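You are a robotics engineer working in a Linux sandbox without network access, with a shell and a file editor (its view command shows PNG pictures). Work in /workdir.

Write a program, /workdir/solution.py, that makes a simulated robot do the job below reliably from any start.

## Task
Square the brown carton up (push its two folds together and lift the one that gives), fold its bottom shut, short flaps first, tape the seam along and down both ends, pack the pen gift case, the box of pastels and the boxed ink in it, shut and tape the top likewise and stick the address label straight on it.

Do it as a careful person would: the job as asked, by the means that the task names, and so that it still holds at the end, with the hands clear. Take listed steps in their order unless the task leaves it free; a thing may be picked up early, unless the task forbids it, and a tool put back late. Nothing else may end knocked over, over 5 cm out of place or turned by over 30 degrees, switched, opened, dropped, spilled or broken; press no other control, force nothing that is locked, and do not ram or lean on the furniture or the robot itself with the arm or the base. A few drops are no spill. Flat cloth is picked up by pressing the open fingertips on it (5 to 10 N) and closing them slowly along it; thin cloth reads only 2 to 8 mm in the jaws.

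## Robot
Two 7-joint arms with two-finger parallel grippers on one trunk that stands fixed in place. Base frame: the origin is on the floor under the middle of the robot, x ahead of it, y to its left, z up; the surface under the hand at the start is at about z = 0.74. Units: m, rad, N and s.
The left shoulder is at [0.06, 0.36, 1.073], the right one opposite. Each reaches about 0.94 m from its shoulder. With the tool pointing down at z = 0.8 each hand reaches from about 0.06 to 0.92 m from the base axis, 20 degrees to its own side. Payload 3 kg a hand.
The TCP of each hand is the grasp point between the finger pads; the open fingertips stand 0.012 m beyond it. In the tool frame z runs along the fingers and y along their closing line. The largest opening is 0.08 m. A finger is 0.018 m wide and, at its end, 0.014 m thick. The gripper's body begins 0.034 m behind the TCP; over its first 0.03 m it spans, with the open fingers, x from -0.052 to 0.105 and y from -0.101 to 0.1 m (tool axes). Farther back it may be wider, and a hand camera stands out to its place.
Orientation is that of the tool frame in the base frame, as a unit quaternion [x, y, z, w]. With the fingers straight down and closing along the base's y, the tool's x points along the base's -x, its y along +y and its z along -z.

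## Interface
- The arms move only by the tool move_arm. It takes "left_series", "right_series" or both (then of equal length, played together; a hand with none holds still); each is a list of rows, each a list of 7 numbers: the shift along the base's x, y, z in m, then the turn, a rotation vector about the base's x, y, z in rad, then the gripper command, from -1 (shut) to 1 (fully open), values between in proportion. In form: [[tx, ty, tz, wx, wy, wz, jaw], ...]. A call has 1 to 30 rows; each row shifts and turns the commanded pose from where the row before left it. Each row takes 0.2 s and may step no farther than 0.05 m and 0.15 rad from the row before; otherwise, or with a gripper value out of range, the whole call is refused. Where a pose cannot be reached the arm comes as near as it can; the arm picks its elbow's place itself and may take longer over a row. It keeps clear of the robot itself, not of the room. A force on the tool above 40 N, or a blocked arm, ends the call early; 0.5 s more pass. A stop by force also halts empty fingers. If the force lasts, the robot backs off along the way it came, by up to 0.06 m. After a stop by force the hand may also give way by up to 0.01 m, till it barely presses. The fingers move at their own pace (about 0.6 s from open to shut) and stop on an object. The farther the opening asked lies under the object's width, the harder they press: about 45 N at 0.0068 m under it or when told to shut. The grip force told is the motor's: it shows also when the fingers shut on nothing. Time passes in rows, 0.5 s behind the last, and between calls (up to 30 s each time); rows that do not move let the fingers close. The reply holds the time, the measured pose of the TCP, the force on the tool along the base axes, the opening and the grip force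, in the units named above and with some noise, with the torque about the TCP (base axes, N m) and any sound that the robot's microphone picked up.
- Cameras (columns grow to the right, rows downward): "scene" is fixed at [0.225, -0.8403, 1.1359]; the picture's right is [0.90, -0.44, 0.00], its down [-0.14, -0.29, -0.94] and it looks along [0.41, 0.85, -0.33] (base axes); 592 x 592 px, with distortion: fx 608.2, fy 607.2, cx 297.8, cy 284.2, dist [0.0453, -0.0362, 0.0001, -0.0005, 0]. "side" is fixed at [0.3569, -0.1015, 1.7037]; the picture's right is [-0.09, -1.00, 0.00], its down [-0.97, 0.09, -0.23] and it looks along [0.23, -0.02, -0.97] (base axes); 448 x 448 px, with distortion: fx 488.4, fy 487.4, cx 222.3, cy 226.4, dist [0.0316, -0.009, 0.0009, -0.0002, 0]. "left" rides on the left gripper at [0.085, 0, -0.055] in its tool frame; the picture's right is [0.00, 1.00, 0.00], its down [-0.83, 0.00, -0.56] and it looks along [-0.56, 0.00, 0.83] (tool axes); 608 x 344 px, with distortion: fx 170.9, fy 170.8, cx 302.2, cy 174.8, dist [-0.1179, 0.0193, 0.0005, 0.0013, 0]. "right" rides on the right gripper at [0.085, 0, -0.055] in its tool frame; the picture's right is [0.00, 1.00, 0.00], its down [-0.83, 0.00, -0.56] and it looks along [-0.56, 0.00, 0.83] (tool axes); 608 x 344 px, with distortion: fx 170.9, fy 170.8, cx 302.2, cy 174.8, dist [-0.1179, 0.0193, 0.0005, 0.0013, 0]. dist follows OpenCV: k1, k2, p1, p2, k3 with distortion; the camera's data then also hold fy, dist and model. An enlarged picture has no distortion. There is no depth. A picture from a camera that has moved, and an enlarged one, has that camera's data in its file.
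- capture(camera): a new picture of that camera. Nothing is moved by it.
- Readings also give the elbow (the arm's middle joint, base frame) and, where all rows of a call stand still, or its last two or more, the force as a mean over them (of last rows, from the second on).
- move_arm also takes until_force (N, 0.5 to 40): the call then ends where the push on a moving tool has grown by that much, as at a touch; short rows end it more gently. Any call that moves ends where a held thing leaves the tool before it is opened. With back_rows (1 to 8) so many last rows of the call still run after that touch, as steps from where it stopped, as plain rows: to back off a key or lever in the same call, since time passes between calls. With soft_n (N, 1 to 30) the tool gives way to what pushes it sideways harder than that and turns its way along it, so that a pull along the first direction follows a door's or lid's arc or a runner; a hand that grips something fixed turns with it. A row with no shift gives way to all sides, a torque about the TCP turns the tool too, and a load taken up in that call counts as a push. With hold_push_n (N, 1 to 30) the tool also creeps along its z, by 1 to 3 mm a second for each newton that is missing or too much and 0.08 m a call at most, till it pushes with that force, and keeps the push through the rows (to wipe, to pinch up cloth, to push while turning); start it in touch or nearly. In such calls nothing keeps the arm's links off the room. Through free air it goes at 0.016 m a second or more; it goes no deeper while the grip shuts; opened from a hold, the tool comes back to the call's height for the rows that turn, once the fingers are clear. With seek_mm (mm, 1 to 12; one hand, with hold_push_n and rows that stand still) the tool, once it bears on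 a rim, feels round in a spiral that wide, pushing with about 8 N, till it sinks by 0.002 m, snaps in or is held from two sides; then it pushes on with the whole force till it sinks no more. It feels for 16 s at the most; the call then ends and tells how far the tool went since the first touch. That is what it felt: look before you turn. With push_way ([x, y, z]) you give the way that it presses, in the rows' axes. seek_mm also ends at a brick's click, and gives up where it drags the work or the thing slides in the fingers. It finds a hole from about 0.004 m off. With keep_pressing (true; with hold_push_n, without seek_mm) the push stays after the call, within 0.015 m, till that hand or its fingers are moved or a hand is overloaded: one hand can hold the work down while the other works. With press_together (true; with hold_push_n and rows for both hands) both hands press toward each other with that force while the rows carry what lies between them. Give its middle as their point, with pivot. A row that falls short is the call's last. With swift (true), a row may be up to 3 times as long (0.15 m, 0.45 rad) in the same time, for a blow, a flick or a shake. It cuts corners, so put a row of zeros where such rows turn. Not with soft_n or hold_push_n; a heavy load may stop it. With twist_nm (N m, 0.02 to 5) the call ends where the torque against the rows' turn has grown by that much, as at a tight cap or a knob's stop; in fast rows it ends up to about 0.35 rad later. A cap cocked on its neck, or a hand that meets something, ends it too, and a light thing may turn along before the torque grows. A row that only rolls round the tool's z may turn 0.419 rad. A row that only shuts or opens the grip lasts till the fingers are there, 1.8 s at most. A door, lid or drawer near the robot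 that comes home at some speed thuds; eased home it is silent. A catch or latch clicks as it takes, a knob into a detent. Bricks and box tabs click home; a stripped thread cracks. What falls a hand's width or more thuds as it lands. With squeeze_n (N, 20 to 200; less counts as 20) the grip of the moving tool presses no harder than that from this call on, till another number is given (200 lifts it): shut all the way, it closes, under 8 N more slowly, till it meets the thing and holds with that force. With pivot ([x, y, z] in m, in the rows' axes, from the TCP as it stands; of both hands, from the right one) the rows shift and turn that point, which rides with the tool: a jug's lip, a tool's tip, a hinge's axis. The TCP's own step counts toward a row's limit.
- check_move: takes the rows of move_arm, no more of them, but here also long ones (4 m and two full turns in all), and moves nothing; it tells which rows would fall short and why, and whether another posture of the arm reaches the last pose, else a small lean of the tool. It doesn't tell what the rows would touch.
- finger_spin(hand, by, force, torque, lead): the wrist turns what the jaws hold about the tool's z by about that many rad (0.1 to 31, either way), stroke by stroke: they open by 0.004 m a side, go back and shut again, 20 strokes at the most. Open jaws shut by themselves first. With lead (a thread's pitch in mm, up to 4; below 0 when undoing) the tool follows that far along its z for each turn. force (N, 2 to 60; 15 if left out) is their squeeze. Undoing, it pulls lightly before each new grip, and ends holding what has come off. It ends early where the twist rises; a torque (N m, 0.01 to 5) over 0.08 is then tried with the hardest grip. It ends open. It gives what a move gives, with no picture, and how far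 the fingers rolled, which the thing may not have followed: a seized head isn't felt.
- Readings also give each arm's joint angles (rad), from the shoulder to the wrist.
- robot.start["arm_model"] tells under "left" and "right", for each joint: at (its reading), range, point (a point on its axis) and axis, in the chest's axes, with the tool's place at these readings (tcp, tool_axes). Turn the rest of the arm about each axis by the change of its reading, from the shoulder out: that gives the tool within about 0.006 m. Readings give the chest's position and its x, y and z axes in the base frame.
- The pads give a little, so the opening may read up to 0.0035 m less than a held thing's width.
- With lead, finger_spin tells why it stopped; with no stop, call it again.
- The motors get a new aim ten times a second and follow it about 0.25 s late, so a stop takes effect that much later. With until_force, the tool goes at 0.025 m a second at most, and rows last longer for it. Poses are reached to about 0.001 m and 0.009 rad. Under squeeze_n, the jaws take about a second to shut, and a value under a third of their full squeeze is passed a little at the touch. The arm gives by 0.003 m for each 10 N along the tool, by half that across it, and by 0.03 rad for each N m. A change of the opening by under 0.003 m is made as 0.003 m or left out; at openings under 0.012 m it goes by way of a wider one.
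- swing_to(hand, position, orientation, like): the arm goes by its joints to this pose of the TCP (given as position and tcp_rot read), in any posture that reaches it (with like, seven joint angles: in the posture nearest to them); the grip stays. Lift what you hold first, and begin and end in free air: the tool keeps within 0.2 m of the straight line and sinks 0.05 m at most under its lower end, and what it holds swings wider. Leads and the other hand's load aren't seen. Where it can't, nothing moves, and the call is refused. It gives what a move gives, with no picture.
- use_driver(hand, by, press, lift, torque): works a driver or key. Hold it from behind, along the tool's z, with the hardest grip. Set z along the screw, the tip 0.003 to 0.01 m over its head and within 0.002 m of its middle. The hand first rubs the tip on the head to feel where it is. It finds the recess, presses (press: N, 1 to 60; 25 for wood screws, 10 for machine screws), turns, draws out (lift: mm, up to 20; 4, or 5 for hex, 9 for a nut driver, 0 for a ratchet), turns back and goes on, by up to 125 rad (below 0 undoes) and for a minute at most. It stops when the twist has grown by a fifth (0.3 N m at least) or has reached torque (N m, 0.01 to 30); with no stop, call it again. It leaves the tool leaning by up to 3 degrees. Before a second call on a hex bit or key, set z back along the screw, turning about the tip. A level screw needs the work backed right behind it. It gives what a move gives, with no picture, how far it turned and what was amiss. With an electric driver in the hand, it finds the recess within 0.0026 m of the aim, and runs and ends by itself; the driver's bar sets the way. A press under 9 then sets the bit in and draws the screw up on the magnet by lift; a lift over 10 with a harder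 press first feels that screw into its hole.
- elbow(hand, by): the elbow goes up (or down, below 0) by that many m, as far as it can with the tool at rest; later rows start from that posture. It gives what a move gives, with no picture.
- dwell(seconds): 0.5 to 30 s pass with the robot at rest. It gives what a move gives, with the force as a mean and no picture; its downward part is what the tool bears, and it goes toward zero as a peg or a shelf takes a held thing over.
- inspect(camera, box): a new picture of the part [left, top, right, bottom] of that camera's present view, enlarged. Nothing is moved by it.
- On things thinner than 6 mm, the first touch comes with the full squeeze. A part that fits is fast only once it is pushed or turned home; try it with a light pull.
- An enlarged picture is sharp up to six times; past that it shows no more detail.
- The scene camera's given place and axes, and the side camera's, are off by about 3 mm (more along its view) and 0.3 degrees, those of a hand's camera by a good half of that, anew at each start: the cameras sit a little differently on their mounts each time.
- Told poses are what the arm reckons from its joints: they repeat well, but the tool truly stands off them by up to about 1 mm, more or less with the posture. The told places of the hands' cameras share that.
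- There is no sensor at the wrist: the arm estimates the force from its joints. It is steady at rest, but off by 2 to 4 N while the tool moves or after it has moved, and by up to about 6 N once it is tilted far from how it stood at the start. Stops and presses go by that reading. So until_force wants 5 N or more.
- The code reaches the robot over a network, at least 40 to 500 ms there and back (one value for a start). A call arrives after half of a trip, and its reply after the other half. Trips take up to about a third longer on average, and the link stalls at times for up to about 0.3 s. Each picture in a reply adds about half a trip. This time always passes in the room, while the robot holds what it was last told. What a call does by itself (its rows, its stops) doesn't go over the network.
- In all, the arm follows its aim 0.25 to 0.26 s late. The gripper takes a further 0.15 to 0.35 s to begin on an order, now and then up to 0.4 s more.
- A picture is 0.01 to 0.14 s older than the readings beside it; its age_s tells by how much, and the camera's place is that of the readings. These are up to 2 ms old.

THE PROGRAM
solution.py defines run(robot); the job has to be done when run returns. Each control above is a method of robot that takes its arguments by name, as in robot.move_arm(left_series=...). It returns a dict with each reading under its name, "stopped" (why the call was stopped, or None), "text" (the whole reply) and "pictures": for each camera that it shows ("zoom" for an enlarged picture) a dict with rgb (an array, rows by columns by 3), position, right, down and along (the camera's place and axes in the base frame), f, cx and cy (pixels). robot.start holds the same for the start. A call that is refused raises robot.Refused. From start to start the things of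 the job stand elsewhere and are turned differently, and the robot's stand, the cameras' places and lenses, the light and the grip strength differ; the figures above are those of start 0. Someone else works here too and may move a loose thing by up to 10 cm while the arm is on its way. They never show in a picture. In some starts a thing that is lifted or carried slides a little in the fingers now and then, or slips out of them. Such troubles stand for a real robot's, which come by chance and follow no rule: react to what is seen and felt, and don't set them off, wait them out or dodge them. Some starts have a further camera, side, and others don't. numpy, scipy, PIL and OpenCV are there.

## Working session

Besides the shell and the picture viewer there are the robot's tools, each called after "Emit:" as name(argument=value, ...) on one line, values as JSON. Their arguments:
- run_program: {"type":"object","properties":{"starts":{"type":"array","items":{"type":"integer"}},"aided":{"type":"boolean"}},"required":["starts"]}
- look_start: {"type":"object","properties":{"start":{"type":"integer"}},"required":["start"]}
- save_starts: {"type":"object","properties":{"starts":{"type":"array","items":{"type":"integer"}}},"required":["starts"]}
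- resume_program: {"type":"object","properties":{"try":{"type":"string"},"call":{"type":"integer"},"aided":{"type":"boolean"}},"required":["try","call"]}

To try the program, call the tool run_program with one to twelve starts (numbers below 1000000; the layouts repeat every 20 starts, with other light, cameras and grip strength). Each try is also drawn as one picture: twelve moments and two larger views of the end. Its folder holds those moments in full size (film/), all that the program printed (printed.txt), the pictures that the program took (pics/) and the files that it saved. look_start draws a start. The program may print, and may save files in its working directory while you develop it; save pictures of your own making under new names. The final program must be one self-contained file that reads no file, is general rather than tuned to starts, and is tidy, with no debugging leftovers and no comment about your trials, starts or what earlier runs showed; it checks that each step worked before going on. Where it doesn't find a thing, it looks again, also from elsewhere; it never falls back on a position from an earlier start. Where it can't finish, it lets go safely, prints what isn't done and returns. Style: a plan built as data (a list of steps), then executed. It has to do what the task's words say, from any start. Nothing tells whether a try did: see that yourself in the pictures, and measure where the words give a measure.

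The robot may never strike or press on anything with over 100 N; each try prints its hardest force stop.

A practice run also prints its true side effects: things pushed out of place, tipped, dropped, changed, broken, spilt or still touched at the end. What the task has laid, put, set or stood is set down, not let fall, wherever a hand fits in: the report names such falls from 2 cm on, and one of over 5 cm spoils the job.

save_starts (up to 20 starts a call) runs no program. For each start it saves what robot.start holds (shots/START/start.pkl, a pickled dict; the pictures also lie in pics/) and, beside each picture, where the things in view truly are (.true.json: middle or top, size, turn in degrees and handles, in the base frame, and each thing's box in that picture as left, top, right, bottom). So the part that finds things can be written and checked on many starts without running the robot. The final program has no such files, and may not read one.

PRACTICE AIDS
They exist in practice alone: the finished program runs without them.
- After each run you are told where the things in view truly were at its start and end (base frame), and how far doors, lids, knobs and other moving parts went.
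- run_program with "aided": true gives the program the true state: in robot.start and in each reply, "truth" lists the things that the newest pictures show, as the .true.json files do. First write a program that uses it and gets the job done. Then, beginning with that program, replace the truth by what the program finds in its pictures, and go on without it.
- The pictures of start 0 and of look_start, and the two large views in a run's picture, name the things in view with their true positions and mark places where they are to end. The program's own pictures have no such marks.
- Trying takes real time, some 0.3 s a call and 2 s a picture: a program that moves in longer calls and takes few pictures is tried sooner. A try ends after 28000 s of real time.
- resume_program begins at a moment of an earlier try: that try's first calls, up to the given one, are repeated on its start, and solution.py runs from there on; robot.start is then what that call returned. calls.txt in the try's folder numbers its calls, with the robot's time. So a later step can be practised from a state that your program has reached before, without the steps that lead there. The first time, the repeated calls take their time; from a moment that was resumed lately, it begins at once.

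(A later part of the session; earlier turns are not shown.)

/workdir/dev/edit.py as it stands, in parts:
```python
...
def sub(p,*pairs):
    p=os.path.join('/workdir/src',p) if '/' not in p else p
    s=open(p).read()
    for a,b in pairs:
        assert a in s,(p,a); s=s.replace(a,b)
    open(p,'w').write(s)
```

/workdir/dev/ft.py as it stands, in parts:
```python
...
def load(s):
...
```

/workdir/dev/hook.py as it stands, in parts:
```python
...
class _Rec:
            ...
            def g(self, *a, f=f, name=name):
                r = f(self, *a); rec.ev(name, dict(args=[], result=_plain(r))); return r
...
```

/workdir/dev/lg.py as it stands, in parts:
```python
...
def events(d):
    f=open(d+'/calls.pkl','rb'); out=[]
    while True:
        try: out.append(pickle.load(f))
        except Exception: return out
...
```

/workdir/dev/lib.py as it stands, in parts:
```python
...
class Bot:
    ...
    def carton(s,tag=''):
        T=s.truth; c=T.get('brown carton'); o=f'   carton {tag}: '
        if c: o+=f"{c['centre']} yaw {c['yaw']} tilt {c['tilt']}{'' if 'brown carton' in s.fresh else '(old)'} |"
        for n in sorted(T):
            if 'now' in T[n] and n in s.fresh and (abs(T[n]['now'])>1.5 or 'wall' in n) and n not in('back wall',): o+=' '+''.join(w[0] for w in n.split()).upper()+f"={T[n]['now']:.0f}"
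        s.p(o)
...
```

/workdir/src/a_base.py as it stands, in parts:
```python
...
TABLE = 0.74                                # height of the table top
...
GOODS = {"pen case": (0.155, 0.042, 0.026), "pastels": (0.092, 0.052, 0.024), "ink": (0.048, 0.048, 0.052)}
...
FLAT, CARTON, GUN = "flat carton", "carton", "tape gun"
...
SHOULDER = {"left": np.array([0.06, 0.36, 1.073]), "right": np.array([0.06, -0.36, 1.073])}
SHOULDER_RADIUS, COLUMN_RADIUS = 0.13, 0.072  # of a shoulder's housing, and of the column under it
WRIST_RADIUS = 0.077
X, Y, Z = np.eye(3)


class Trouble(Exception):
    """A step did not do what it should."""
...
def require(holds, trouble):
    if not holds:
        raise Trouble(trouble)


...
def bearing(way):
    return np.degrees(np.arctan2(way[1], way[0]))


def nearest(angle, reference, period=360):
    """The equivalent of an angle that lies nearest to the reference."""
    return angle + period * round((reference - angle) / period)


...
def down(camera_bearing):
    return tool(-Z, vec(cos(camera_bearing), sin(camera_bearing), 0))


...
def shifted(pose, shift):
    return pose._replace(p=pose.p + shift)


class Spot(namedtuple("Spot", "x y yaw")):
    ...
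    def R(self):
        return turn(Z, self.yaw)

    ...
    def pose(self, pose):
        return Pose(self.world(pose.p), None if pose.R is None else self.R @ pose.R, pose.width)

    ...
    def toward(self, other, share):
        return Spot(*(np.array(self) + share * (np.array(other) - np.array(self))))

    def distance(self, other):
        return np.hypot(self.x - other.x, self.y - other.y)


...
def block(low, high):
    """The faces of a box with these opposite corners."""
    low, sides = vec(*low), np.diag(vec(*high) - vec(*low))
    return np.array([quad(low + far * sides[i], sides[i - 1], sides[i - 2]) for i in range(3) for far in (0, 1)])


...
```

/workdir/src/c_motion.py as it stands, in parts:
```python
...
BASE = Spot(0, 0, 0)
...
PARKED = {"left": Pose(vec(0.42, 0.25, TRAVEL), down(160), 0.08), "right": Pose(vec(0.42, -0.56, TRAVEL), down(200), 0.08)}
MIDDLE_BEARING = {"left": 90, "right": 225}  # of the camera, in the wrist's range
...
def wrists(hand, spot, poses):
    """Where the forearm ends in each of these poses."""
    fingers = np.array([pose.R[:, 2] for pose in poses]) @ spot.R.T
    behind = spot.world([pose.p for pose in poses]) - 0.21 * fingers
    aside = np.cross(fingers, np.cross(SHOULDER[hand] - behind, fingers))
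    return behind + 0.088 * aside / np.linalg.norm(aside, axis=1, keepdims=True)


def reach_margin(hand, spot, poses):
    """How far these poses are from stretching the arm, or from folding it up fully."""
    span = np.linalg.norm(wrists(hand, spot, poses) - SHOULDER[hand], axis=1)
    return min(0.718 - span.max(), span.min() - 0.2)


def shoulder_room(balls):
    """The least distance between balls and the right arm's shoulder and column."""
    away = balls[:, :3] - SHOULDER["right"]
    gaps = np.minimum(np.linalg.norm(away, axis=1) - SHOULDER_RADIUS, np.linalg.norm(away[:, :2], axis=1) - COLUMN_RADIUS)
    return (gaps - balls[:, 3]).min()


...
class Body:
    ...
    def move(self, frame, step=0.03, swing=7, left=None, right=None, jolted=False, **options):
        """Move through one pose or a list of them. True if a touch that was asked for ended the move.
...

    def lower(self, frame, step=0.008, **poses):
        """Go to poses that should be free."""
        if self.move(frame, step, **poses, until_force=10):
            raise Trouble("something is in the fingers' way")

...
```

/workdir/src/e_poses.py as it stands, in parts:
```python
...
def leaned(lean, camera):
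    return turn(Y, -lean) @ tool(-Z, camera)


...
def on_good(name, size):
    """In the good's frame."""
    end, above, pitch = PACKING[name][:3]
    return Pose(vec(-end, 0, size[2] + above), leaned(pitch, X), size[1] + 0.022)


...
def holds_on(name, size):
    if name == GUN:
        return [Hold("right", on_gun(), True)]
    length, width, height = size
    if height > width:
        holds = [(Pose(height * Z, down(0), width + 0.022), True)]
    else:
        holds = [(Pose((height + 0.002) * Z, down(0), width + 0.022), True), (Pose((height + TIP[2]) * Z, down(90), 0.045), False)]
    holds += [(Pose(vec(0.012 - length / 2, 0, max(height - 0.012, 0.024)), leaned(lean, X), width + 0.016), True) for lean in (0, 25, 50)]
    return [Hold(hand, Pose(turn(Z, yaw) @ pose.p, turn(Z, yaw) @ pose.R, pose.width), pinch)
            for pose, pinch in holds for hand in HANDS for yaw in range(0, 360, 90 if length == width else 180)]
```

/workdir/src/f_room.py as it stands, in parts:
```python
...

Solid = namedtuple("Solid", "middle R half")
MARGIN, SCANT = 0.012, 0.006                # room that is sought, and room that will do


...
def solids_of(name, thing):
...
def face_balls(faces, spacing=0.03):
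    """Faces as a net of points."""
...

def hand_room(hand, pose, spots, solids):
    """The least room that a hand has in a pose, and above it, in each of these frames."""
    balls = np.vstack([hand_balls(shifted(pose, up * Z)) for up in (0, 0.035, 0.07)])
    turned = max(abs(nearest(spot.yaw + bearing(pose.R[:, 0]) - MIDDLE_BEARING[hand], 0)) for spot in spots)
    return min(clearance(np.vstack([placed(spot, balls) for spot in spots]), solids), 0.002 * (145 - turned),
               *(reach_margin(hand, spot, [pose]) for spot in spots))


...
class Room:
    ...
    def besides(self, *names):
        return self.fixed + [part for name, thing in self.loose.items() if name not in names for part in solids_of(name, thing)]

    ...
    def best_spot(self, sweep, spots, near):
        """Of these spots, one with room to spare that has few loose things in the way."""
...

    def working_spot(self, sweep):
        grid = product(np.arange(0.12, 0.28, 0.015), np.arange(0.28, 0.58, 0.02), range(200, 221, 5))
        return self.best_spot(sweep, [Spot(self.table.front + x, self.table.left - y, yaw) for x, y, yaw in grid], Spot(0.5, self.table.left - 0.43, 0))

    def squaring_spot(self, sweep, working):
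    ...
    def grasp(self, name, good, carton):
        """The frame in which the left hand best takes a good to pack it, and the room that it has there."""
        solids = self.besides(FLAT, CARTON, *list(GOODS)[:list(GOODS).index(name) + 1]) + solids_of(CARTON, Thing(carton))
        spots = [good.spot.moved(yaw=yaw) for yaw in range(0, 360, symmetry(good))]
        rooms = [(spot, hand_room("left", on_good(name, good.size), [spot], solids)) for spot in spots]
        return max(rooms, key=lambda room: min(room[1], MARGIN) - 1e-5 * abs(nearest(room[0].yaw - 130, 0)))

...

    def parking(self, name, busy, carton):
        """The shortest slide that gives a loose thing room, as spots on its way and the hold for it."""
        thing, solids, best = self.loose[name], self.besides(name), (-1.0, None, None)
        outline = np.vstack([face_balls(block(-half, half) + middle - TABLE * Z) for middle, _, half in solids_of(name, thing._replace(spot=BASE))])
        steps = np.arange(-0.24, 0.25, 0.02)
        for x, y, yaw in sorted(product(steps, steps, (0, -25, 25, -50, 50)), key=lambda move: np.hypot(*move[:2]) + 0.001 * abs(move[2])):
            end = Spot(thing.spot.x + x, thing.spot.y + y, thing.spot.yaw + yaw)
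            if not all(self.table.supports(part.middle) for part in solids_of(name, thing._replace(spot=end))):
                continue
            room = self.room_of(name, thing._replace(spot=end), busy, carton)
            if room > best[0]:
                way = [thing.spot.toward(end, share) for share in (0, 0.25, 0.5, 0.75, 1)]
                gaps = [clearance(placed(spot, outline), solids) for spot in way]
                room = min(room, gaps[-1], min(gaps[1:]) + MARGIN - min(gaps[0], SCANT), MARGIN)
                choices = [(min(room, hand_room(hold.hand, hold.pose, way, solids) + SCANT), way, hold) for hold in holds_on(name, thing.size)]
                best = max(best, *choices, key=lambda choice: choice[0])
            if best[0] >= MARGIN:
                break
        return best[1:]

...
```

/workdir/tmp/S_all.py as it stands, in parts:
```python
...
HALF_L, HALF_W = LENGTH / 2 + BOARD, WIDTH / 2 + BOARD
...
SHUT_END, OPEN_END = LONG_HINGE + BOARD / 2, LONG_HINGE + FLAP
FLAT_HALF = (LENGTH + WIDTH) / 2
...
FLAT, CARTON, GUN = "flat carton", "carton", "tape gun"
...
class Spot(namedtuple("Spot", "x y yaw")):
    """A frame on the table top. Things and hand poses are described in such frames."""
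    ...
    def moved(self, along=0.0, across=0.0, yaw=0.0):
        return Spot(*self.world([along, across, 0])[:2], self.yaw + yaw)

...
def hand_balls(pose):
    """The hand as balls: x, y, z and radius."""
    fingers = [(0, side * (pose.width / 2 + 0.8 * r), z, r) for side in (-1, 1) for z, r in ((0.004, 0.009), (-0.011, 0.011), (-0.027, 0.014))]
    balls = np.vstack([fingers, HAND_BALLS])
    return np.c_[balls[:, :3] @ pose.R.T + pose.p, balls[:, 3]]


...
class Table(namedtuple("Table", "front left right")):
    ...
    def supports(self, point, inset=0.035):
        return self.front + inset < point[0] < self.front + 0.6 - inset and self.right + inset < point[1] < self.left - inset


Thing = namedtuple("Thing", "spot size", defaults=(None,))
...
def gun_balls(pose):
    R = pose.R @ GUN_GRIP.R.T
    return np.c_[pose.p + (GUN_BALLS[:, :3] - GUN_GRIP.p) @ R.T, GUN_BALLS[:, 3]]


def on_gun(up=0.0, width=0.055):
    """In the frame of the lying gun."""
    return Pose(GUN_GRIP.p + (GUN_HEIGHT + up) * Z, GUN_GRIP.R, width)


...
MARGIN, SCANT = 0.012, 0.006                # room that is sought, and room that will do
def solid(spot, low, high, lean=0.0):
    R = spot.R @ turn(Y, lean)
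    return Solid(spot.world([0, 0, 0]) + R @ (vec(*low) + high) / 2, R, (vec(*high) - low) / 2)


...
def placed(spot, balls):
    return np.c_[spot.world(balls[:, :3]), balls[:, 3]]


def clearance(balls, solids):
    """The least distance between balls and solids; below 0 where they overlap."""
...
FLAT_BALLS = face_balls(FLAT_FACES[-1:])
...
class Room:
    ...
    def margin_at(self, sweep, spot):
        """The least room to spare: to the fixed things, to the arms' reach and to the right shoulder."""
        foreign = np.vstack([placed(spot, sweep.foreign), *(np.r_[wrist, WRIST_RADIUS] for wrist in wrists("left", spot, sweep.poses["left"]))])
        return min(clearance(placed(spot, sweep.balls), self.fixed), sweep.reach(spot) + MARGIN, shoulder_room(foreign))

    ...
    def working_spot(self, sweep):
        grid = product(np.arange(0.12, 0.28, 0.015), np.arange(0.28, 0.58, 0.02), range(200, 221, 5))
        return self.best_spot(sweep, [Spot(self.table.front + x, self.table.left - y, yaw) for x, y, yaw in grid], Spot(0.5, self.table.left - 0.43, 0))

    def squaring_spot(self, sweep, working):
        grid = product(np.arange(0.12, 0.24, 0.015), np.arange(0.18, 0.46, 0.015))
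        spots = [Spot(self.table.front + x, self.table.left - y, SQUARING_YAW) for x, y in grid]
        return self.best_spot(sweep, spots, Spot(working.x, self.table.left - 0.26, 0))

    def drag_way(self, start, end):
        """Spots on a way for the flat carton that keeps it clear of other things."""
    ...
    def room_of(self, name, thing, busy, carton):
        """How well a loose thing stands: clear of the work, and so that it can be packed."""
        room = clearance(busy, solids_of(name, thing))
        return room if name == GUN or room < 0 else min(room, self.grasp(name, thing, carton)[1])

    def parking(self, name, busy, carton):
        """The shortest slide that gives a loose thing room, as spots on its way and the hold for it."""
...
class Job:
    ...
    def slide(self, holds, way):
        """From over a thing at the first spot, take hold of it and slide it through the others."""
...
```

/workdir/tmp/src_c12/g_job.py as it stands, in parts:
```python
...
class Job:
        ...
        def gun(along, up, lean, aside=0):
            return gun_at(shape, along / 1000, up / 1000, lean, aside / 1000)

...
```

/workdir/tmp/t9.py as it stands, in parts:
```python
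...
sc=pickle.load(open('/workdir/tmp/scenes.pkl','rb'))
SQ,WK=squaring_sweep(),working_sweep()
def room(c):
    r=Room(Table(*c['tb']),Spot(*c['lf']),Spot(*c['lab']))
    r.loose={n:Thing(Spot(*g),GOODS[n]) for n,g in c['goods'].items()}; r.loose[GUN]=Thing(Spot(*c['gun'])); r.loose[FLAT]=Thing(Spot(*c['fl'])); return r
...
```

```bash
cd /workdir && cp -r src tmp/src_ctx14 && cat > tmp/t17.py <<'E'
exec(open('/workdir/tmp/t9.py').read().split("if __name__")[0])
for s,c in sc.items():
    r=room(c); wk=r.working_spot(WK); g=Spot(*c['gun'])
    box=[solid(wk,(-HALF_L,-HALF_W,0),(HALF_L,HALF_W,2*SHUT_END))]
    box2=[solid(wk,(-HALF_L,-HALF_W,0),(HALF_L,HALF_W,SHUT_END+OPEN_END))]
    hb=np.vstack([hand_balls(on_gun(u)) for u in (0,0.035,0.07,0.1)])
    gb=np.vstack([gun_balls(on_gun(u)) for u in (0,0.035,0.07,0.1)])
    sq=r.squaring_spot(SQ,wk); way=r.drag_way(Spot(*c['fl']),sq.moved(FLAT_HALF))
    busy=np.vstack([placed(sq,SQ.low),placed(wk,WK.low)]+[placed(p,FLAT_BALLS) for p in way])
    a=g
    if r.room_of(GUN,r.loose[GUN],busy,wk)<SCANT: a=r.parking(GUN,busy,wk)[0][-1]
    print(s,'wk %.3f %.3f %d'%wk,'gun %.3f %.3f %.0f'%g,'home hand %.0f gun %.0f'%(1000*clearance(placed(g,hb),box),1000*clearance(placed(g,gb),box)),
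      'aside(%.0f %.0f %.0f) hand %.0f gun %.0f'%(1000*(a.x-g.x),1000*(a.y-g.y),a.yaw-g.yaw,1000*clearance(placed(a,hb),box2),1000*clearance(placed(a,gb),box2)), 'm %.0f'%(1000*r.margin_at(WK,wk)))
E
python tmp/t17.py
```

```text
0 wk 0.528 -0.230 215 gun 0.596 -0.586 3 home hand 186 gun 229 aside(0 0 0) hand 185 gun 229 m 31
1 wk 0.465 -0.260 220 gun 0.450 -0.639 4 home hand 156 gun 208 aside(140 -40 0) hand 261 gun 301 m 20
2 wk 0.528 -0.090 210 gun 0.496 -0.410 -3 home hand 118 gun 181 aside(60 -100 0) hand 234 gun 285 m 25
3 wk 0.465 -0.250 220 gun 0.547 -0.594 11 home hand 168 gun 221 aside(0 0 0) hand 167 gun 221 m 26
4 wk 0.465 -0.300 210 gun 0.509 -0.601 0 home hand 136 gun 175 aside(100 -60 0) hand 237 gun 272 m 4
5 wk 0.462 -0.250 220 gun 0.413 -0.454 18 home hand -29 gun 20 aside(160 -100 0) hand 147 gun 200 m 23
6 wk 0.528 -0.210 215 gun 0.611 -0.559 -3 home hand 197 gun 223 aside(0 0 0) hand 196 gun 223 m 30
7 wk 0.462 -0.240 220 gun 0.390 -0.544 10 home hand 68 gun 101 aside(120 -60 0) hand 163 gun 223 m 21
8 wk 0.477 -0.280 215 gun 0.451 -0.602 12 home hand 98 gun 147 aside(140 -100 0) hand 255 gun 309 m 28
9 wk 0.480 -0.250 220 gun 0.490 -0.594 10 home hand 127 gun 183 aside(100 -60 0) hand 233 gun 286 m 39
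10 wk 0.480 -0.240 220 gun 0.485 -0.559 14 home hand 99 gun 152 aside(180 20 -25) hand 215 gun 224 m 26
11 wk 0.480 -0.280 220 gun 0.524 -0.605 -2 home hand 146 gun 183 aside(100 -60 0) hand 256 gun 274 m 25
12 wk 0.462 -0.230 220 gun 0.448 -0.503 22 home hand 42 gun 87 aside(100 -60 0) hand 149 gun 197 m 14
13 wk 0.483 -0.270 215 gun 0.464 -0.685 6 home hand 193 gun 241 aside(100 -20 0) hand 254 gun 310 m 25
14 wk 0.530 -0.210 215 gun 0.570 -0.560 18 home hand 148 gun 194 aside(40 -40 -25) hand 234 gun 258 m 28
15 wk 0.468 -0.280 215 gun 0.516 -0.621 2 home hand 164 gun 209 aside(0 0 0) hand 163 gun 209 m 19
16 wk 0.537 -0.230 215 gun 0.540 -0.592 10 home hand 148 gun 201 aside(80 -60 0) hand 240 gun 296 m 22
17 wk 0.477 -0.280 215 gun 0.386 -0.627 12 home hand 114 gun 133 aside(180 -80 0) hand 245 gun 298 m 26
18 wk 0.468 -0.280 215 gun 0.505 -0.662 15 home hand 176 gun 225 aside(20 -40 0) hand 220 gun 269 m 15
19 wk 0.498 -0.260 215 gun 0.486 -0.619 23 home hand 128 gun 160 aside(100 -40 -25) hand 239 gun 273 m 29
```

```bash
cd /workdir && python - <<'E'
import pickle,glob
s=pickle.load(open(sorted(glob.glob('shots/*/start.pkl'))[0],'rb'))
m=s['arm_model']['left']
print(m.keys() if hasattr(m,'keys') else type(m))
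print(m)
E
grep -n "joint 6" runs/126_start47*/printed.txt; grep -h -o "out of reach.*" runs/1[12]*/printed.txt | cut -c1-170 | sort | uniq -c | sort -rn | head -20
```

```text
dict_keys(['at', 'range', 'point', 'axis', 'slides', 'tcp', 'tool_axes'])
{'at': [0.32655, 0.26721, 0.05288, 1.68738, -0.01536, 1.18682, 0.38362], 'range': [[-2.86234, 2.86234], [-1.72788, 1.72788], [-2.86234, 2.86234], [0.10472, 3.03687], [-2.86234, 2.86234], [-0.57596, 3.12414], [-3.64774, 2.07694]], 'point': [[0.06, 0.36, 0.0], [0.06, 0.36, 0.0], [0.139, 0.3332, 0.3048], [0.2129, 0.3036, 0.283], [0.5723, 0.1601, 0.2159], [0.5723, 0.1601, 0.2159], [0.654, 0.1272, 0.1089]], 'axis': [[0.0, 0.0, -1.0], [0.3208, 0.9471, 0.0], [-0.2502, 0.0847, -0.9645], [0.3686, 0.9295, -0.014], [-0.8601, 0.3468, 0.3741], [0.374, 0.9274, 0.0003], [-0.0006, -0.0001, 1.0]], 'slides': [False, False, False, False, False, False, False], 'tcp': [0.654, 0.1272, 0.0089], 'tool_axes': [[-1.0, -0.0003, -0.0006], [-0.0003, 1.0, 0.0001], [0.0006, 0.0001, -1.0]]}
2:pack the pastels: left hand out of reach, approached as far as the arm can: row 3 (row 3: joint 6 at its end
      8 out of reach, approached as far as the arm can: row 1 (row 1: the arm would meet
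      5 out of reach, approached as far as the arm can: row 12 (row 12: the arm would m
      3 out of reach, approached as far as the arm can: row 1 (row 1: the arm is stretc
      2 out of reach, approached as far as the arm can: row 6 (row 6: the arm would meet
      2 out of reach, approached as far as the arm can: row 23 (row 23: the arm is stre
      2 out of reach, approached as far as the arm can: row 20 (row 20: the arm would me
      2 out of reach, approached as far as the arm can: row 2 (row 2: the arm would meet
      1 out of reach, approached as far as the arm can: row 7 (row 7: the arm would meet
      1 out of reach, approached as far as the arm can: row 5 (row 5: the arm would mee
      1 out of reach, approached as far as the arm can: row 3 (row 3: joint 6 at its end
      1 out of reach, approached as far as the arm can: row 25 (row 25: the arm would m
      1 out of reach, approached as far as the arm can: row 24 (row 24: the arm would m
      1 out of reach, approached as far as the arm can: row 23 (row 23: the arm would m
      1 out of reach, approached as far as the arm can: row 21 (row 21: the arm is stre
      1 out of reach, approached as far as the arm can: row 2 (row 2: the arm would mee
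      1 out of reach, approached as far as the arm can: row 14 (row 14: the arm would me
```

```bash
cd /workdir && time python tmp/t16.py 60
```

```text
9 pas tap(10,-6,0 pinch14 r93) pas(-0,4,-25 pinch0 r-5) G11 31 15 14s
1 bad; time [ 3.  9. 14.]
real	2m23.615s
user	4m41.034s
sys	0m0.089s
```

```bash
cd /workdir && cat runs/126_start47*/printed.txt | cut -c1-400 | head; cat dev/pv.py | head -60; cat dev/lg.py
```

```text
legs [[63], [42]]
pack the pastels: left hand out of reach, approached as far as the arm can: row 3 (row 3: joint 6 at its end
legs [[46, 65], []]
Done.
"""helpers: load program, states and views of a run"""
import sys,glob,json,pickle; sys.path.insert(0,'/workdir/dev'); import mk; S=mk.load(); globals().update({k:v for k,v in S.__dict__.items() if k[0]!='_'})
from PIL import Image
def rd(r): return sorted(glob.glob(f'/workdir/runs/{r}*'))[0]
def state(r,i):
    class U(pickle.Unpickler):
        def persistent_load(s,k): return None if k=='robot' else getattr(S,k)
    return U(open(f'{rd(r)}/state{i:02d}.pkl','rb')).load()[2]
def pic(f):
    p=json.load(open(f[:-4]+'.json')); p['rgb']=np.array(Image.open(f).convert('RGB')); return p
def view(r,n,job=None):
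    f=glob.glob(f'{rd(r)}/pics/{int(n):03d}_*.png')[0]; h='left' if 'left' in f else 'right'
    return View(pic(f),job.eyes.table_colour[h] if job else None)
def show(v):
    c=v.colours+v.table_colour; g=c[...,2]-(c[...,0]-c[...,1])/3
    return (np.exp(np.dstack([g+c[...,0],g,g-c[...,1]]))).clip(0,255).astype('u1')
def draw(im,v,faces,col=(255,0,0)):
    for q in v.project(faces): cv2.polylines(im,[np.round(q.clip(-9999,9999)).astype('i4')],True,col,1)
    return im
def save(ims,f='/workdir/tmp/v.png',cols=2):
    while len(ims)%cols: ims.append(ims[0]*0)
    Image.fromarray(np.vstack([np.hstack(ims[i:i+cols]) for i in range(0,len(ims),cols)])).save(f)
import lg
def picno(r):
    """call number -> picture file, for captures"""
    d=rd(r); fs=sorted((f for f in glob.glob(d+'/pics/*.png') if not f.split('/')[-1].startswith('000')),key=lambda f:int(f.split('/')[-1].split('_')[0]))
    caps=[n for k,n,x in lg.events(d) if k=='call' and x['name'] in('capture','inspect')]
    return dict(zip(caps,fs[len(fs)-len(caps):]))
def views(r,calls,job):
    m=picno(r); out=[]; last=None
    for k,n,x in lg.events(rd(r)):
        if k=='start': last=x
        if k=='call' and 'left_position' in x['r']: last=x['r']
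        if k=='call' and n in calls:
            h='left' if 'left' in m[n] else 'right'; job.body.readings=last
            v=View(pic(m[n]),job.eyes.table_colour[h],np.vstack([hand_balls(job.body.pose(o)) for o in HANDS])); v.position+=job.body.pose(h).R@job.eyes.offset[h]; out.append(v)
    return out
def crop(im,v,p,w=100,h=70,f=1.5):
    u=v.project(vec(*p)).astype(int).clip((w,h),(700-w,460-h)); return cv2.resize(im[u[1]-h:u[1]+h,u[0]-w:u[0]+w],None,fx=f,fy=f)
#!/usr/bin/env python3
# lg RUN [first_call [last_call]] [-e: events only]
import sys,glob,pickle,numpy as np
from scipy.spatial.transform import Rotation as Rot
def rundir(r): return sorted(glob.glob(f'/workdir/runs/{r}*'))
def events(d):
    f=open(d+'/calls.pkl','rb'); out=[]
    while True:
        try: out.append(pickle.load(f))
        except Exception: return out
I=lambda a:','.join(str(int(round(x))) for x in a)
def short(o):
    if isinstance(o,(list,tuple)): return '('+','.join(short(x) for x in o)+')'
    if isinstance(o,(float,np.floating)): return f'{o:.3f}'.replace('0.','.',1) if abs(o)<1.5 else f'{o:.1f}'
    return str(o)
def truth_of(r): return {t['name'].replace('brown carton ',''):t for t in r.get('truth') or []}
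def carton_line(T):
    o=''
    c=T.get('brown carton')
    if c: o+=f"C{I(np.array(c['centre'])*1000)} y{c['yaw']:.0f} t{c['tilt']:.0f}"
    for n in sorted(T):
        if 'now' in T[n] and (abs(T[n]['now'])>1.5 or 'wall' in n) and n not in('back wall','left wall'): o+=' '+''.join(w[0] for w in n.split()).upper()+f"={T[n]['now']:.0f}"
    return o
def call_line(n,x,tr=True):
    r=x['r']; ch=[c for c in x['chain'] if c[0] not in('move','shift','lower','grip','roll','view','look','search','wait')]
    o=f"{n} [{r.get('time_s',0):.0f}] "+'<'.join(f'{a}:{b}' if i==0 else a for i,(a,b) in enumerate(ch[:2]))
    if x['name']!='move_arm': o+=' '+x['name']
    if 'left_position' in r:
        for h in('left','right'):
            rows=x['kw'].get(h+'_series')
            if (rows and (np.abs(np.array(rows)[:,:6]).max()>1e-6 or len(x['kw'])>2 or x['chain'][1][0]=='grip')) or np.linalg.norm(r[h+'_contact_force'])>6 or x['kw'].get('hand')==h:
                o+=f" |{h[0].upper()} {I(np.array(r[h+'_position'])*1000)} F{I(r[h+'_contact_force'])}"+(f" o{r[h+'_opening']*1000:.1f}/{r[h+'_grasp_force']:.0f}" if r[h+'_grasp_force']>4 else '')
    if r.get('stopped'): o+=' STOP '+str(r['stopped']).replace('the force on the tool','F').replace('stopped in ','')[:44]
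    for k in r:
        if 'out of reach' in k: o+=f' SHORT {k[0]} '+str(r[k])[:70]
    if '-q' in sys.argv and 'right_elbow' in r: o+=' E'+I(np.array(r['right_elbow'])*1000)+' q'+','.join(f'{v:.1f}' for v in r['right_joint angles'])
    if r.get('heard'): o+=f" heard {str(r['heard'])[:40]}"
    if tr: o+='  '+carton_line(truth_of(r))
    return o
if __name__=='__main__':
    a=[x for x in sys.argv[1:] if x[0]!='-']; lo=int(a[1]) if len(a)>1 else 0; hi=int(a[2]) if len(a)>2 else 9999
    for d in rundir(a[0]):
        print('==',d); t=0; last=''
        for k,n,x in events(d):
            if k=='call': t=x['r'].get('time_s',t)
            if not lo<=n<=hi: continue
            if k=='call':
                if '-e' not in sys.argv and x['name']!='capture':
                    l=call_line(n,x,False); c=carton_line(truth_of(x['r'])) if '-t' in sys.argv else ''
                    print(l+('  '+c if c!=last else '')); last=c
            elif k in('step','trouble','refused'): print('##',n,f'[{t:.0f}]',k,str(x)[:200])
            elif k=='observe': print('  ',n,'observe',x['result'],short(x['carton'][0]),short(x['carton'][2:]))
            elif k in('find','hover','feel','is_taped','clearing','working_spot','squaring_spot'): print('  ',n,k,x['args'][0] if k in('find','hover') else '',short(x['result']) if k!='clearing' else [(n_,short(w[0]),short(w[-1]),h,p) for n_,w,h,p in x['result']])
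```

```bash
cd /workdir && python - <<'E'
import sys; sys.path.insert(0,'dev')
from edit import sub
sub('src/c_motion.py',
('''def shoulder_room(balls):''','''def wrist_bend(hand, spot, pose):
    """How far a hand that points down is bent in from the line of its forearm, with the elbow up."""
    way, fingers = wrists(hand, spot, [pose])[0] - SHOULDER[hand], spot.R @ pose.R[:, 2]
    span, out = np.linalg.norm(way), np.linalg.norm(way[:2])
    at_wrist = np.degrees(np.arccos(min((FOREARM ** 2 + span ** 2 - UPPER_ARM ** 2) / (2 * FOREARM * span), 1)))
    return bearing((out, way[2])) - at_wrist - FOREARM_CRANK - bearing((fingers[:2] @ way[:2] / out, fingers[2]))


def shoulder_room(balls):'''),
('''    def lower(self, frame, step=0.008, **poses):
        """Go to poses that should be free."""
        if self.move(frame, step, **poses, until_force=10):
            raise Trouble("something is in the fingers' way")''','''    def lower(self, frame, force=10, **poses):
        """Go to poses that should be free."""
        require(not self.move(frame, 0.008, **poses, until_force=force), "something is in the hand's way")'''))
sub('src/a_base.py',('''WRIST_RADIUS = 0.077
''','''WRIST_RADIUS = 0.077
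UPPER_ARM, FOREARM, FOREARM_CRANK = 0.327, 0.393, 12
'''))
sub('src/e_poses.py',
('''leaned(lean, X), width + 0.016), True) for lean in (0, 25, 50)]''','''leaned(lean, camera), width + 0.016), True)
              for lean, camera in ((0, X), (25, X), (50, X), (0, -X), (25, -X))]'''))
sub('src/f_room.py',
('''def hand_room(hand, pose, spots, solids):
    """The least room that a hand has in a pose, and above it, in each of these frames."""
    balls = np.vstack([hand_balls(shifted(pose, up * Z)) for up in (0, 0.035, 0.07)])
    turned = max(abs(nearest(spot.yaw + bearing(pose.R[:, 0]) - MIDDLE_BEARING[hand], 0)) for spot in spots)
    return min(clearance(np.vstack([placed(spot, balls) for spot in spots]), solids), 0.002 * (145 - turned),
               *(reach_margin(hand, spot, [pose]) for spot in spots))
''','''def descent_balls(pose):
    return np.vstack([hand_balls(shifted(pose, up * Z)) for up in (0, 0.035, 0.07)])


def hand_room(hand, pose, spots, solids):
    """The least room that a hand has in a pose, and above it, in each of these frames. A degree of the wrist's range counts as 2 mm."""
    balls = descent_balls(pose)
    turned = max(abs(nearest(spot.yaw + bearing(pose.R[:, 0]) - MIDDLE_BEARING[hand], 0)) for spot in spots)
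    bent = min(wrist_bend(hand, spot, pose) for spot in spots)
    return min(clearance(np.vstack([placed(spot, balls) for spot in spots]), solids), 0.002 * min(145 - turned, bent + 36),
               *(reach_margin(hand, spot, [pose]) for spot in spots))


def clear_of_other_hand(hand, spots):
    return all(spot.distance(Spot(*pose.p)) > 0.32 for other, pose in PARKED.items() if other != hand for spot in spots)


def gun_room(gun, carton):
    """The room between the carton and the hand that lays the gun down."""
    return clearance(placed(gun, descent_balls(on_gun())), solids_of(CARTON, Thing(carton))[:1])


def gun_place(gun, carton):
    """Where the gun is laid down: at its spot, or a little farther from the carton."""
    return max((gun.moved(0, -by) for by in (0, 0.01, 0.02, 0.03)), key=lambda spot: min(gun_room(spot, carton), MARGIN))


def packed_before(name):
    return list(GOODS)[:list(GOODS).index(name)] if name in GOODS else []
'''),
('''    def working_spot(self, sweep):
        grid = product(np.arange(0.12, 0.28, 0.015), np.arange(0.28, 0.58, 0.02), range(200, 221, 5))
        return self.best_spot(sweep, [Spot(self.table.front + x, self.table.left - y, yaw) for x, y, yaw in grid], Spot(0.5, self.table.left - 0.43, 0))
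''','''    def working_spot(self, sweep, gun):
        grid = product(np.arange(0.12, 0.28, 0.015), np.arange(0.28, 0.58, 0.02), range(200, 221, 5))
        spots = [Spot(self.table.front + x, self.table.left - y, yaw) for x, y, yaw in grid]
        roomy = [spot for spot in spots if gun_room(gun.moved(0, -0.02), spot) > MARGIN]
        return self.best_spot(sweep, roomy or spots, Spot(0.5, self.table.left - 0.43, 0))
'''),
('''        solids = self.besides(FLAT, CARTON, *list(GOODS)[:list(GOODS).index(name) + 1]) + solids_of(CARTON, Thing(carton))''',
 '''        solids = self.besides(FLAT, CARTON, name, *packed_before(name)) + solids_of(CARTON, Thing(carton))'''),
)
s=open('src/f_room.py').read()
i=s.index('    def parking(self')
s=s[:i]+'''    def claimed(self, name, busy, carton):
        """The space that a thing has to keep clear of: that of the work, and of the hand at the goods that are packed before it."""
        goods = {other: self.loose[other] for other in packed_before(name) if other in self.loose}
        return np.vstack([busy, *(placed(self.grasp(other, good, carton)[0], descent_balls(on_good(other, good.size))) for other, good in goods.items())])

    def parking(self, name, busy, carton):
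        """The shortest slide that gives a loose thing room, or else the most room. It has no way if none would help."""
        thing, solids = self.loose[name], self.besides(name)
        best = Slide(self.room_of(name, thing, busy, carton), name, None, None)
        outline = np.vstack([face_balls(block(-half, half) + middle - TABLE * Z) for middle, _, half in solids_of(name, thing._replace(spot=BASE))])
        steps = np.arange(-0.24, 0.25, 0.02)
        for x, y, yaw in sorted(product(steps, steps, (0, -25, 25, -50, 50)), key=lambda move: np.hypot(*move[:2]) + 0.001 * abs(move[2])):
            end = Spot(thing.spot.x + x, thing.spot.y + y, thing.spot.yaw + yaw)
            if not all(self.table.supports(part.middle) for part in solids_of(name, thing._replace(spot=end))):
                continue
            room = self.room_of(name, thing._replace(spot=end), busy, carton)
            if room > best.room:
                way = [thing.spot.toward(end, share) for share in (0, 0.25, 0.5, 0.75, 1)]
                gaps = [clearance(placed(spot, outline), solids) for spot in way]
                room = min(room, gaps[-1], min(gaps[1:]) + MARGIN - min(gaps[0], SCANT), MARGIN)
                slides = [Slide(min(room, hand_room(hold.hand, hold.pose, way, solids) + SCANT), name, way, hold)
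                          for hold in holds_on(name, thing.size) if clear_of_other_hand(hold.hand, way)]
                best = max([best, *slides], key=lambda slide: slide.room)
            if best.room >= MARGIN:
                break
        return best

    def clearing(self, busy, carton, wanted):
        """The slides that give the gun and the goods the room that is wanted."""
        before, plans, goods = self.loose, [], [name for name in GOODS if name in self.loose]
        for order in permutations(goods):
            self.loose, slides = dict(before), []
            for name in (GUN, *order):
                claimed = self.claimed(name, busy, carton)
                if self.room_of(name, self.loose[name], claimed, carton) < wanted and (slide := self.parking(name, claimed, carton)).way:
                    self.loose[name] = self.loose[name]._replace(spot=slide.way[-1])
                    slides.append(slide)
            rooms = [self.room_of(name, self.loose[name], busy, carton) for name in goods]
            plans.append((min(rooms + [slide.room for slide in slides]), slides))
            if plans[-1][0] >= wanted:
                break
        self.loose = before
        return max(plans, key=lambda plan: plan[0])[1]
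'''
s=s.replace('''Solid = namedtuple("Solid", "middle R half")
''','''Solid = namedtuple("Solid", "middle R half")
Slide = namedtuple("Slide", "room name way hold")
''')
open('src/f_room.py','w').write(s)
E
grep -n "lower(" src/*.py | grep -v "lower(frame, \(left\|right\|\*\*\)" ; python --version; cat dev/hook.py | head -80
```

```text
src/c_motion.py:165:    def lower(self, frame, force=10, **poses):
src/g_job.py:180:        body.lower(start, **above(0 if pinch else 0.008))
src/g_job.py:384:        body.lower(spot, right=on_gun())
src/g_job.py:446:        body.lower(spot, left=pose)
Python 3.13.15


# ================================================================ DEV HOOK
import pickle as _pk, sys as _sys, time as _time, traceback as _tb
_G = globals()


class _P(_pk.Pickler):
    def persistent_id(self, o):
        if isinstance(o, _Rec): return 'robot'
        if isinstance(o, type) and _G.get(o.__name__) is o: return o.__name__
        return None


class _Rec:
    def __init__(s, robot, n):
        s.r, s.start, s.Refused, s.n, s.out = robot, robot.start, robot.Refused, n, open('calls.pkl', 'wb')
        s.ev('start', {k: v for k, v in robot.start.items() if k not in ('pictures', 'arm_model')})
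        s.job = None
    def ev(s, kind, data):
        _pk.dump((kind, s.n, data), s.out); s.out.flush()
    def __getattr__(s, name):
        def f(**kw):
            fr, chain = _sys._getframe(1), []
            while fr:
                if fr.f_code.co_name not in ('call', 'attempt', 'perform', 'run', '<lambda>', '<listcomp>', 'wrapped') and fr.f_globals is _G: chain.append((fr.f_code.co_name, fr.f_lineno))
                fr = fr.f_back
            cpu = _time.process_time()
            try:
                r = getattr(s.r, name)(**kw)
            except s.Refused as e:
                s.ev('refused', (name, chain, str(e))); raise
            s.n += 1
            s.ev('call', dict(name=name, chain=chain, kw=kw, cpu=cpu, r={k: v for k, v in r.items() if k not in ('pictures',)}))
            return r
        return f


def _plain(o):
    if isinstance(o, tuple): return [_plain(x) for x in o]
    if isinstance(o, np.ndarray): return o.tolist()
    return o


def zoom(job, at, size=0.35, cam='scene'):
    rec = job.body.robot
    if not hasattr(zoom, cam): setattr(zoom, cam, rec.capture(camera=cam)['pictures'][cam])
    c = getattr(zoom, cam); d = np.array(at) - c['position']; z = d @ c['along']
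    H, W = c['rgb'].shape[:2]; h = min(size * c['f'] / z / 2, H / 2 - 1)
    u, v = np.clip(c['cx'] + c['f'] * (d @ c['right']) / z, h, W - h), np.clip(c['cy'] + c['f'] * (d @ c['down']) / z, h, H - h)
    rec.inspect(camera=cam, box=[int(u - h), int(v - h), int(u + h), int(v + h)])


def run(robot):
    rec = _Rec(robot, 0)
    job, first = Job(rec), 0
    if RESUME:
        class U(_pk.Unpickler):
            def persistent_load(self, k): return rec if k == 'robot' else _G[k]
        first, rec.n, old = U(open(RESUME, 'rb')).load()
        first = AS or first
        for a, b in ((job.body, old.body), (job.eyes, old.eyes)): a.__dict__.update({k: v for k, v in b.__dict__.items() if k != 'body'})
        job.__dict__.update({k: v for k, v in old.__dict__.items() if k not in ('body', 'eyes')})
    def spy(cls, name):
        f = getattr(cls, name)
        def wrapped(self, *a, **k):
            r = f(self, *a, **k)
            rec.ev(name, dict(args=[_plain(x) for x in a if not callable(x) and not isinstance(x, list)], result=_plain(r) if name != 'clearing' else [(n, _plain(tuple(w)), h.hand, h.pinch) for n, w, h in r], carton=_plain(job.carton)))
            return r
        setattr(cls, name, wrapped)
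    for cls, name in ((Job, 'observe'), (Job, 'find'), (Job, 'hover'), (Strip, 'feel'), (Job, 'is_taped'), (Eyes, 'search'), (Room, 'clearing'), (Room, 'working_spot'), (Room, 'squaring_spot')):
        if name == 'working_spot' or name == 'squaring_spot':
            f = getattr(cls, name)
            def g(self, *a, f=f, name=name):
                r = f(self, *a); rec.ev(name, dict(args=[], result=_plain(r))); return r
            setattr(cls, name, g)
        elif hasattr(cls, name): spy(cls, name)
    global attempt
    _attempt = attempt
    def attempt(robot, says, action, *arguments):
```

```bash
cd /workdir && python - <<'E'
import sys; sys.path.insert(0,'dev')
from pv import *
import glob
for d in sorted(glob.glob('runs/12[16]_*')):
    plan={}; seen={}
    for k,n,x in lg.events(d):
        if k=='clearing': plan={a:w for a,w,h,p in x['result']}; pin={a:p for a,w,h,p in x['result']}; seen={}
        if k=='hover' and x['args'][0] in plan: seen[x['args'][0]]=1
        if k=='find' and x['args'][0] in plan and x['args'][0] in seen:
            a=x['args'][0]; w=plan.pop(a); s=Spot(*x['result'][0]); e=Spot(*w[-1])
            print(d[5:17],a[:3],int(pin[a]),'%.0f %.0f'%(1000*s.distance(e),nearest(s.yaw-e.yaw,0,90)),end=' | ')
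    print()
E
```

```text
121_start23 ink 1 2 -0 | 
121_start41 tap 1 2 -0 | 121_start41 pas 1 8 0 | 
121_start42 tap 1 3 0 | 121_start42 pas 0 3 -0 | 121_start42 ink 1 2 -9 | 
121_start44 tap 1 1 0 | 

121_start46 pen 1 3 -0 | 121_start46 pas 1 3 -1 | 121_start46 ink 1 4 5 | 
126_start40 tap 1 3 1 | 126_start40 pas 0 2 1 | 
126_start45 tap 1 4 -0 | 126_start45 pas 0 1 -0 | 
126_start47 tap 1 3 1 | 
126_start49 tap 1 2 0 | 
126_start50 tap 1 2 0 | 126_start50 pas 1 2 0 | 126_start50 ink 1 1 -1 | 
126_start51 tap 1 1 -0 | 126_start51 pas 1 5 0 | 126_start51 ink 1 2 -0 | 
126_start52 tap 1 3 1 | 126_start52 pas 0 4 1 | 
126_start54 tap 1 2 0 | 126_start54 pen 1 2 -1 | 126_start54 pen 1 2 -0 | 126_start54 pas 0 6 0 | 126_start54 ink 1 1 4 | 
126_start55 ink 1 2 3 | 
126_start56 tap 1 1 0 | 126_start56 pas 0 4 9 | 
126_start57 tap 1 4 -0 | 126_start57 ink 1 59 10 | 126_start57 ink 1 56 8 | 126_start57 ink 1 62 -35 | 126_start57 ink 1 2 -1 | 
126_start58 tap 1 1 0 | 126_start58 pen 1 3 -0 | 
```

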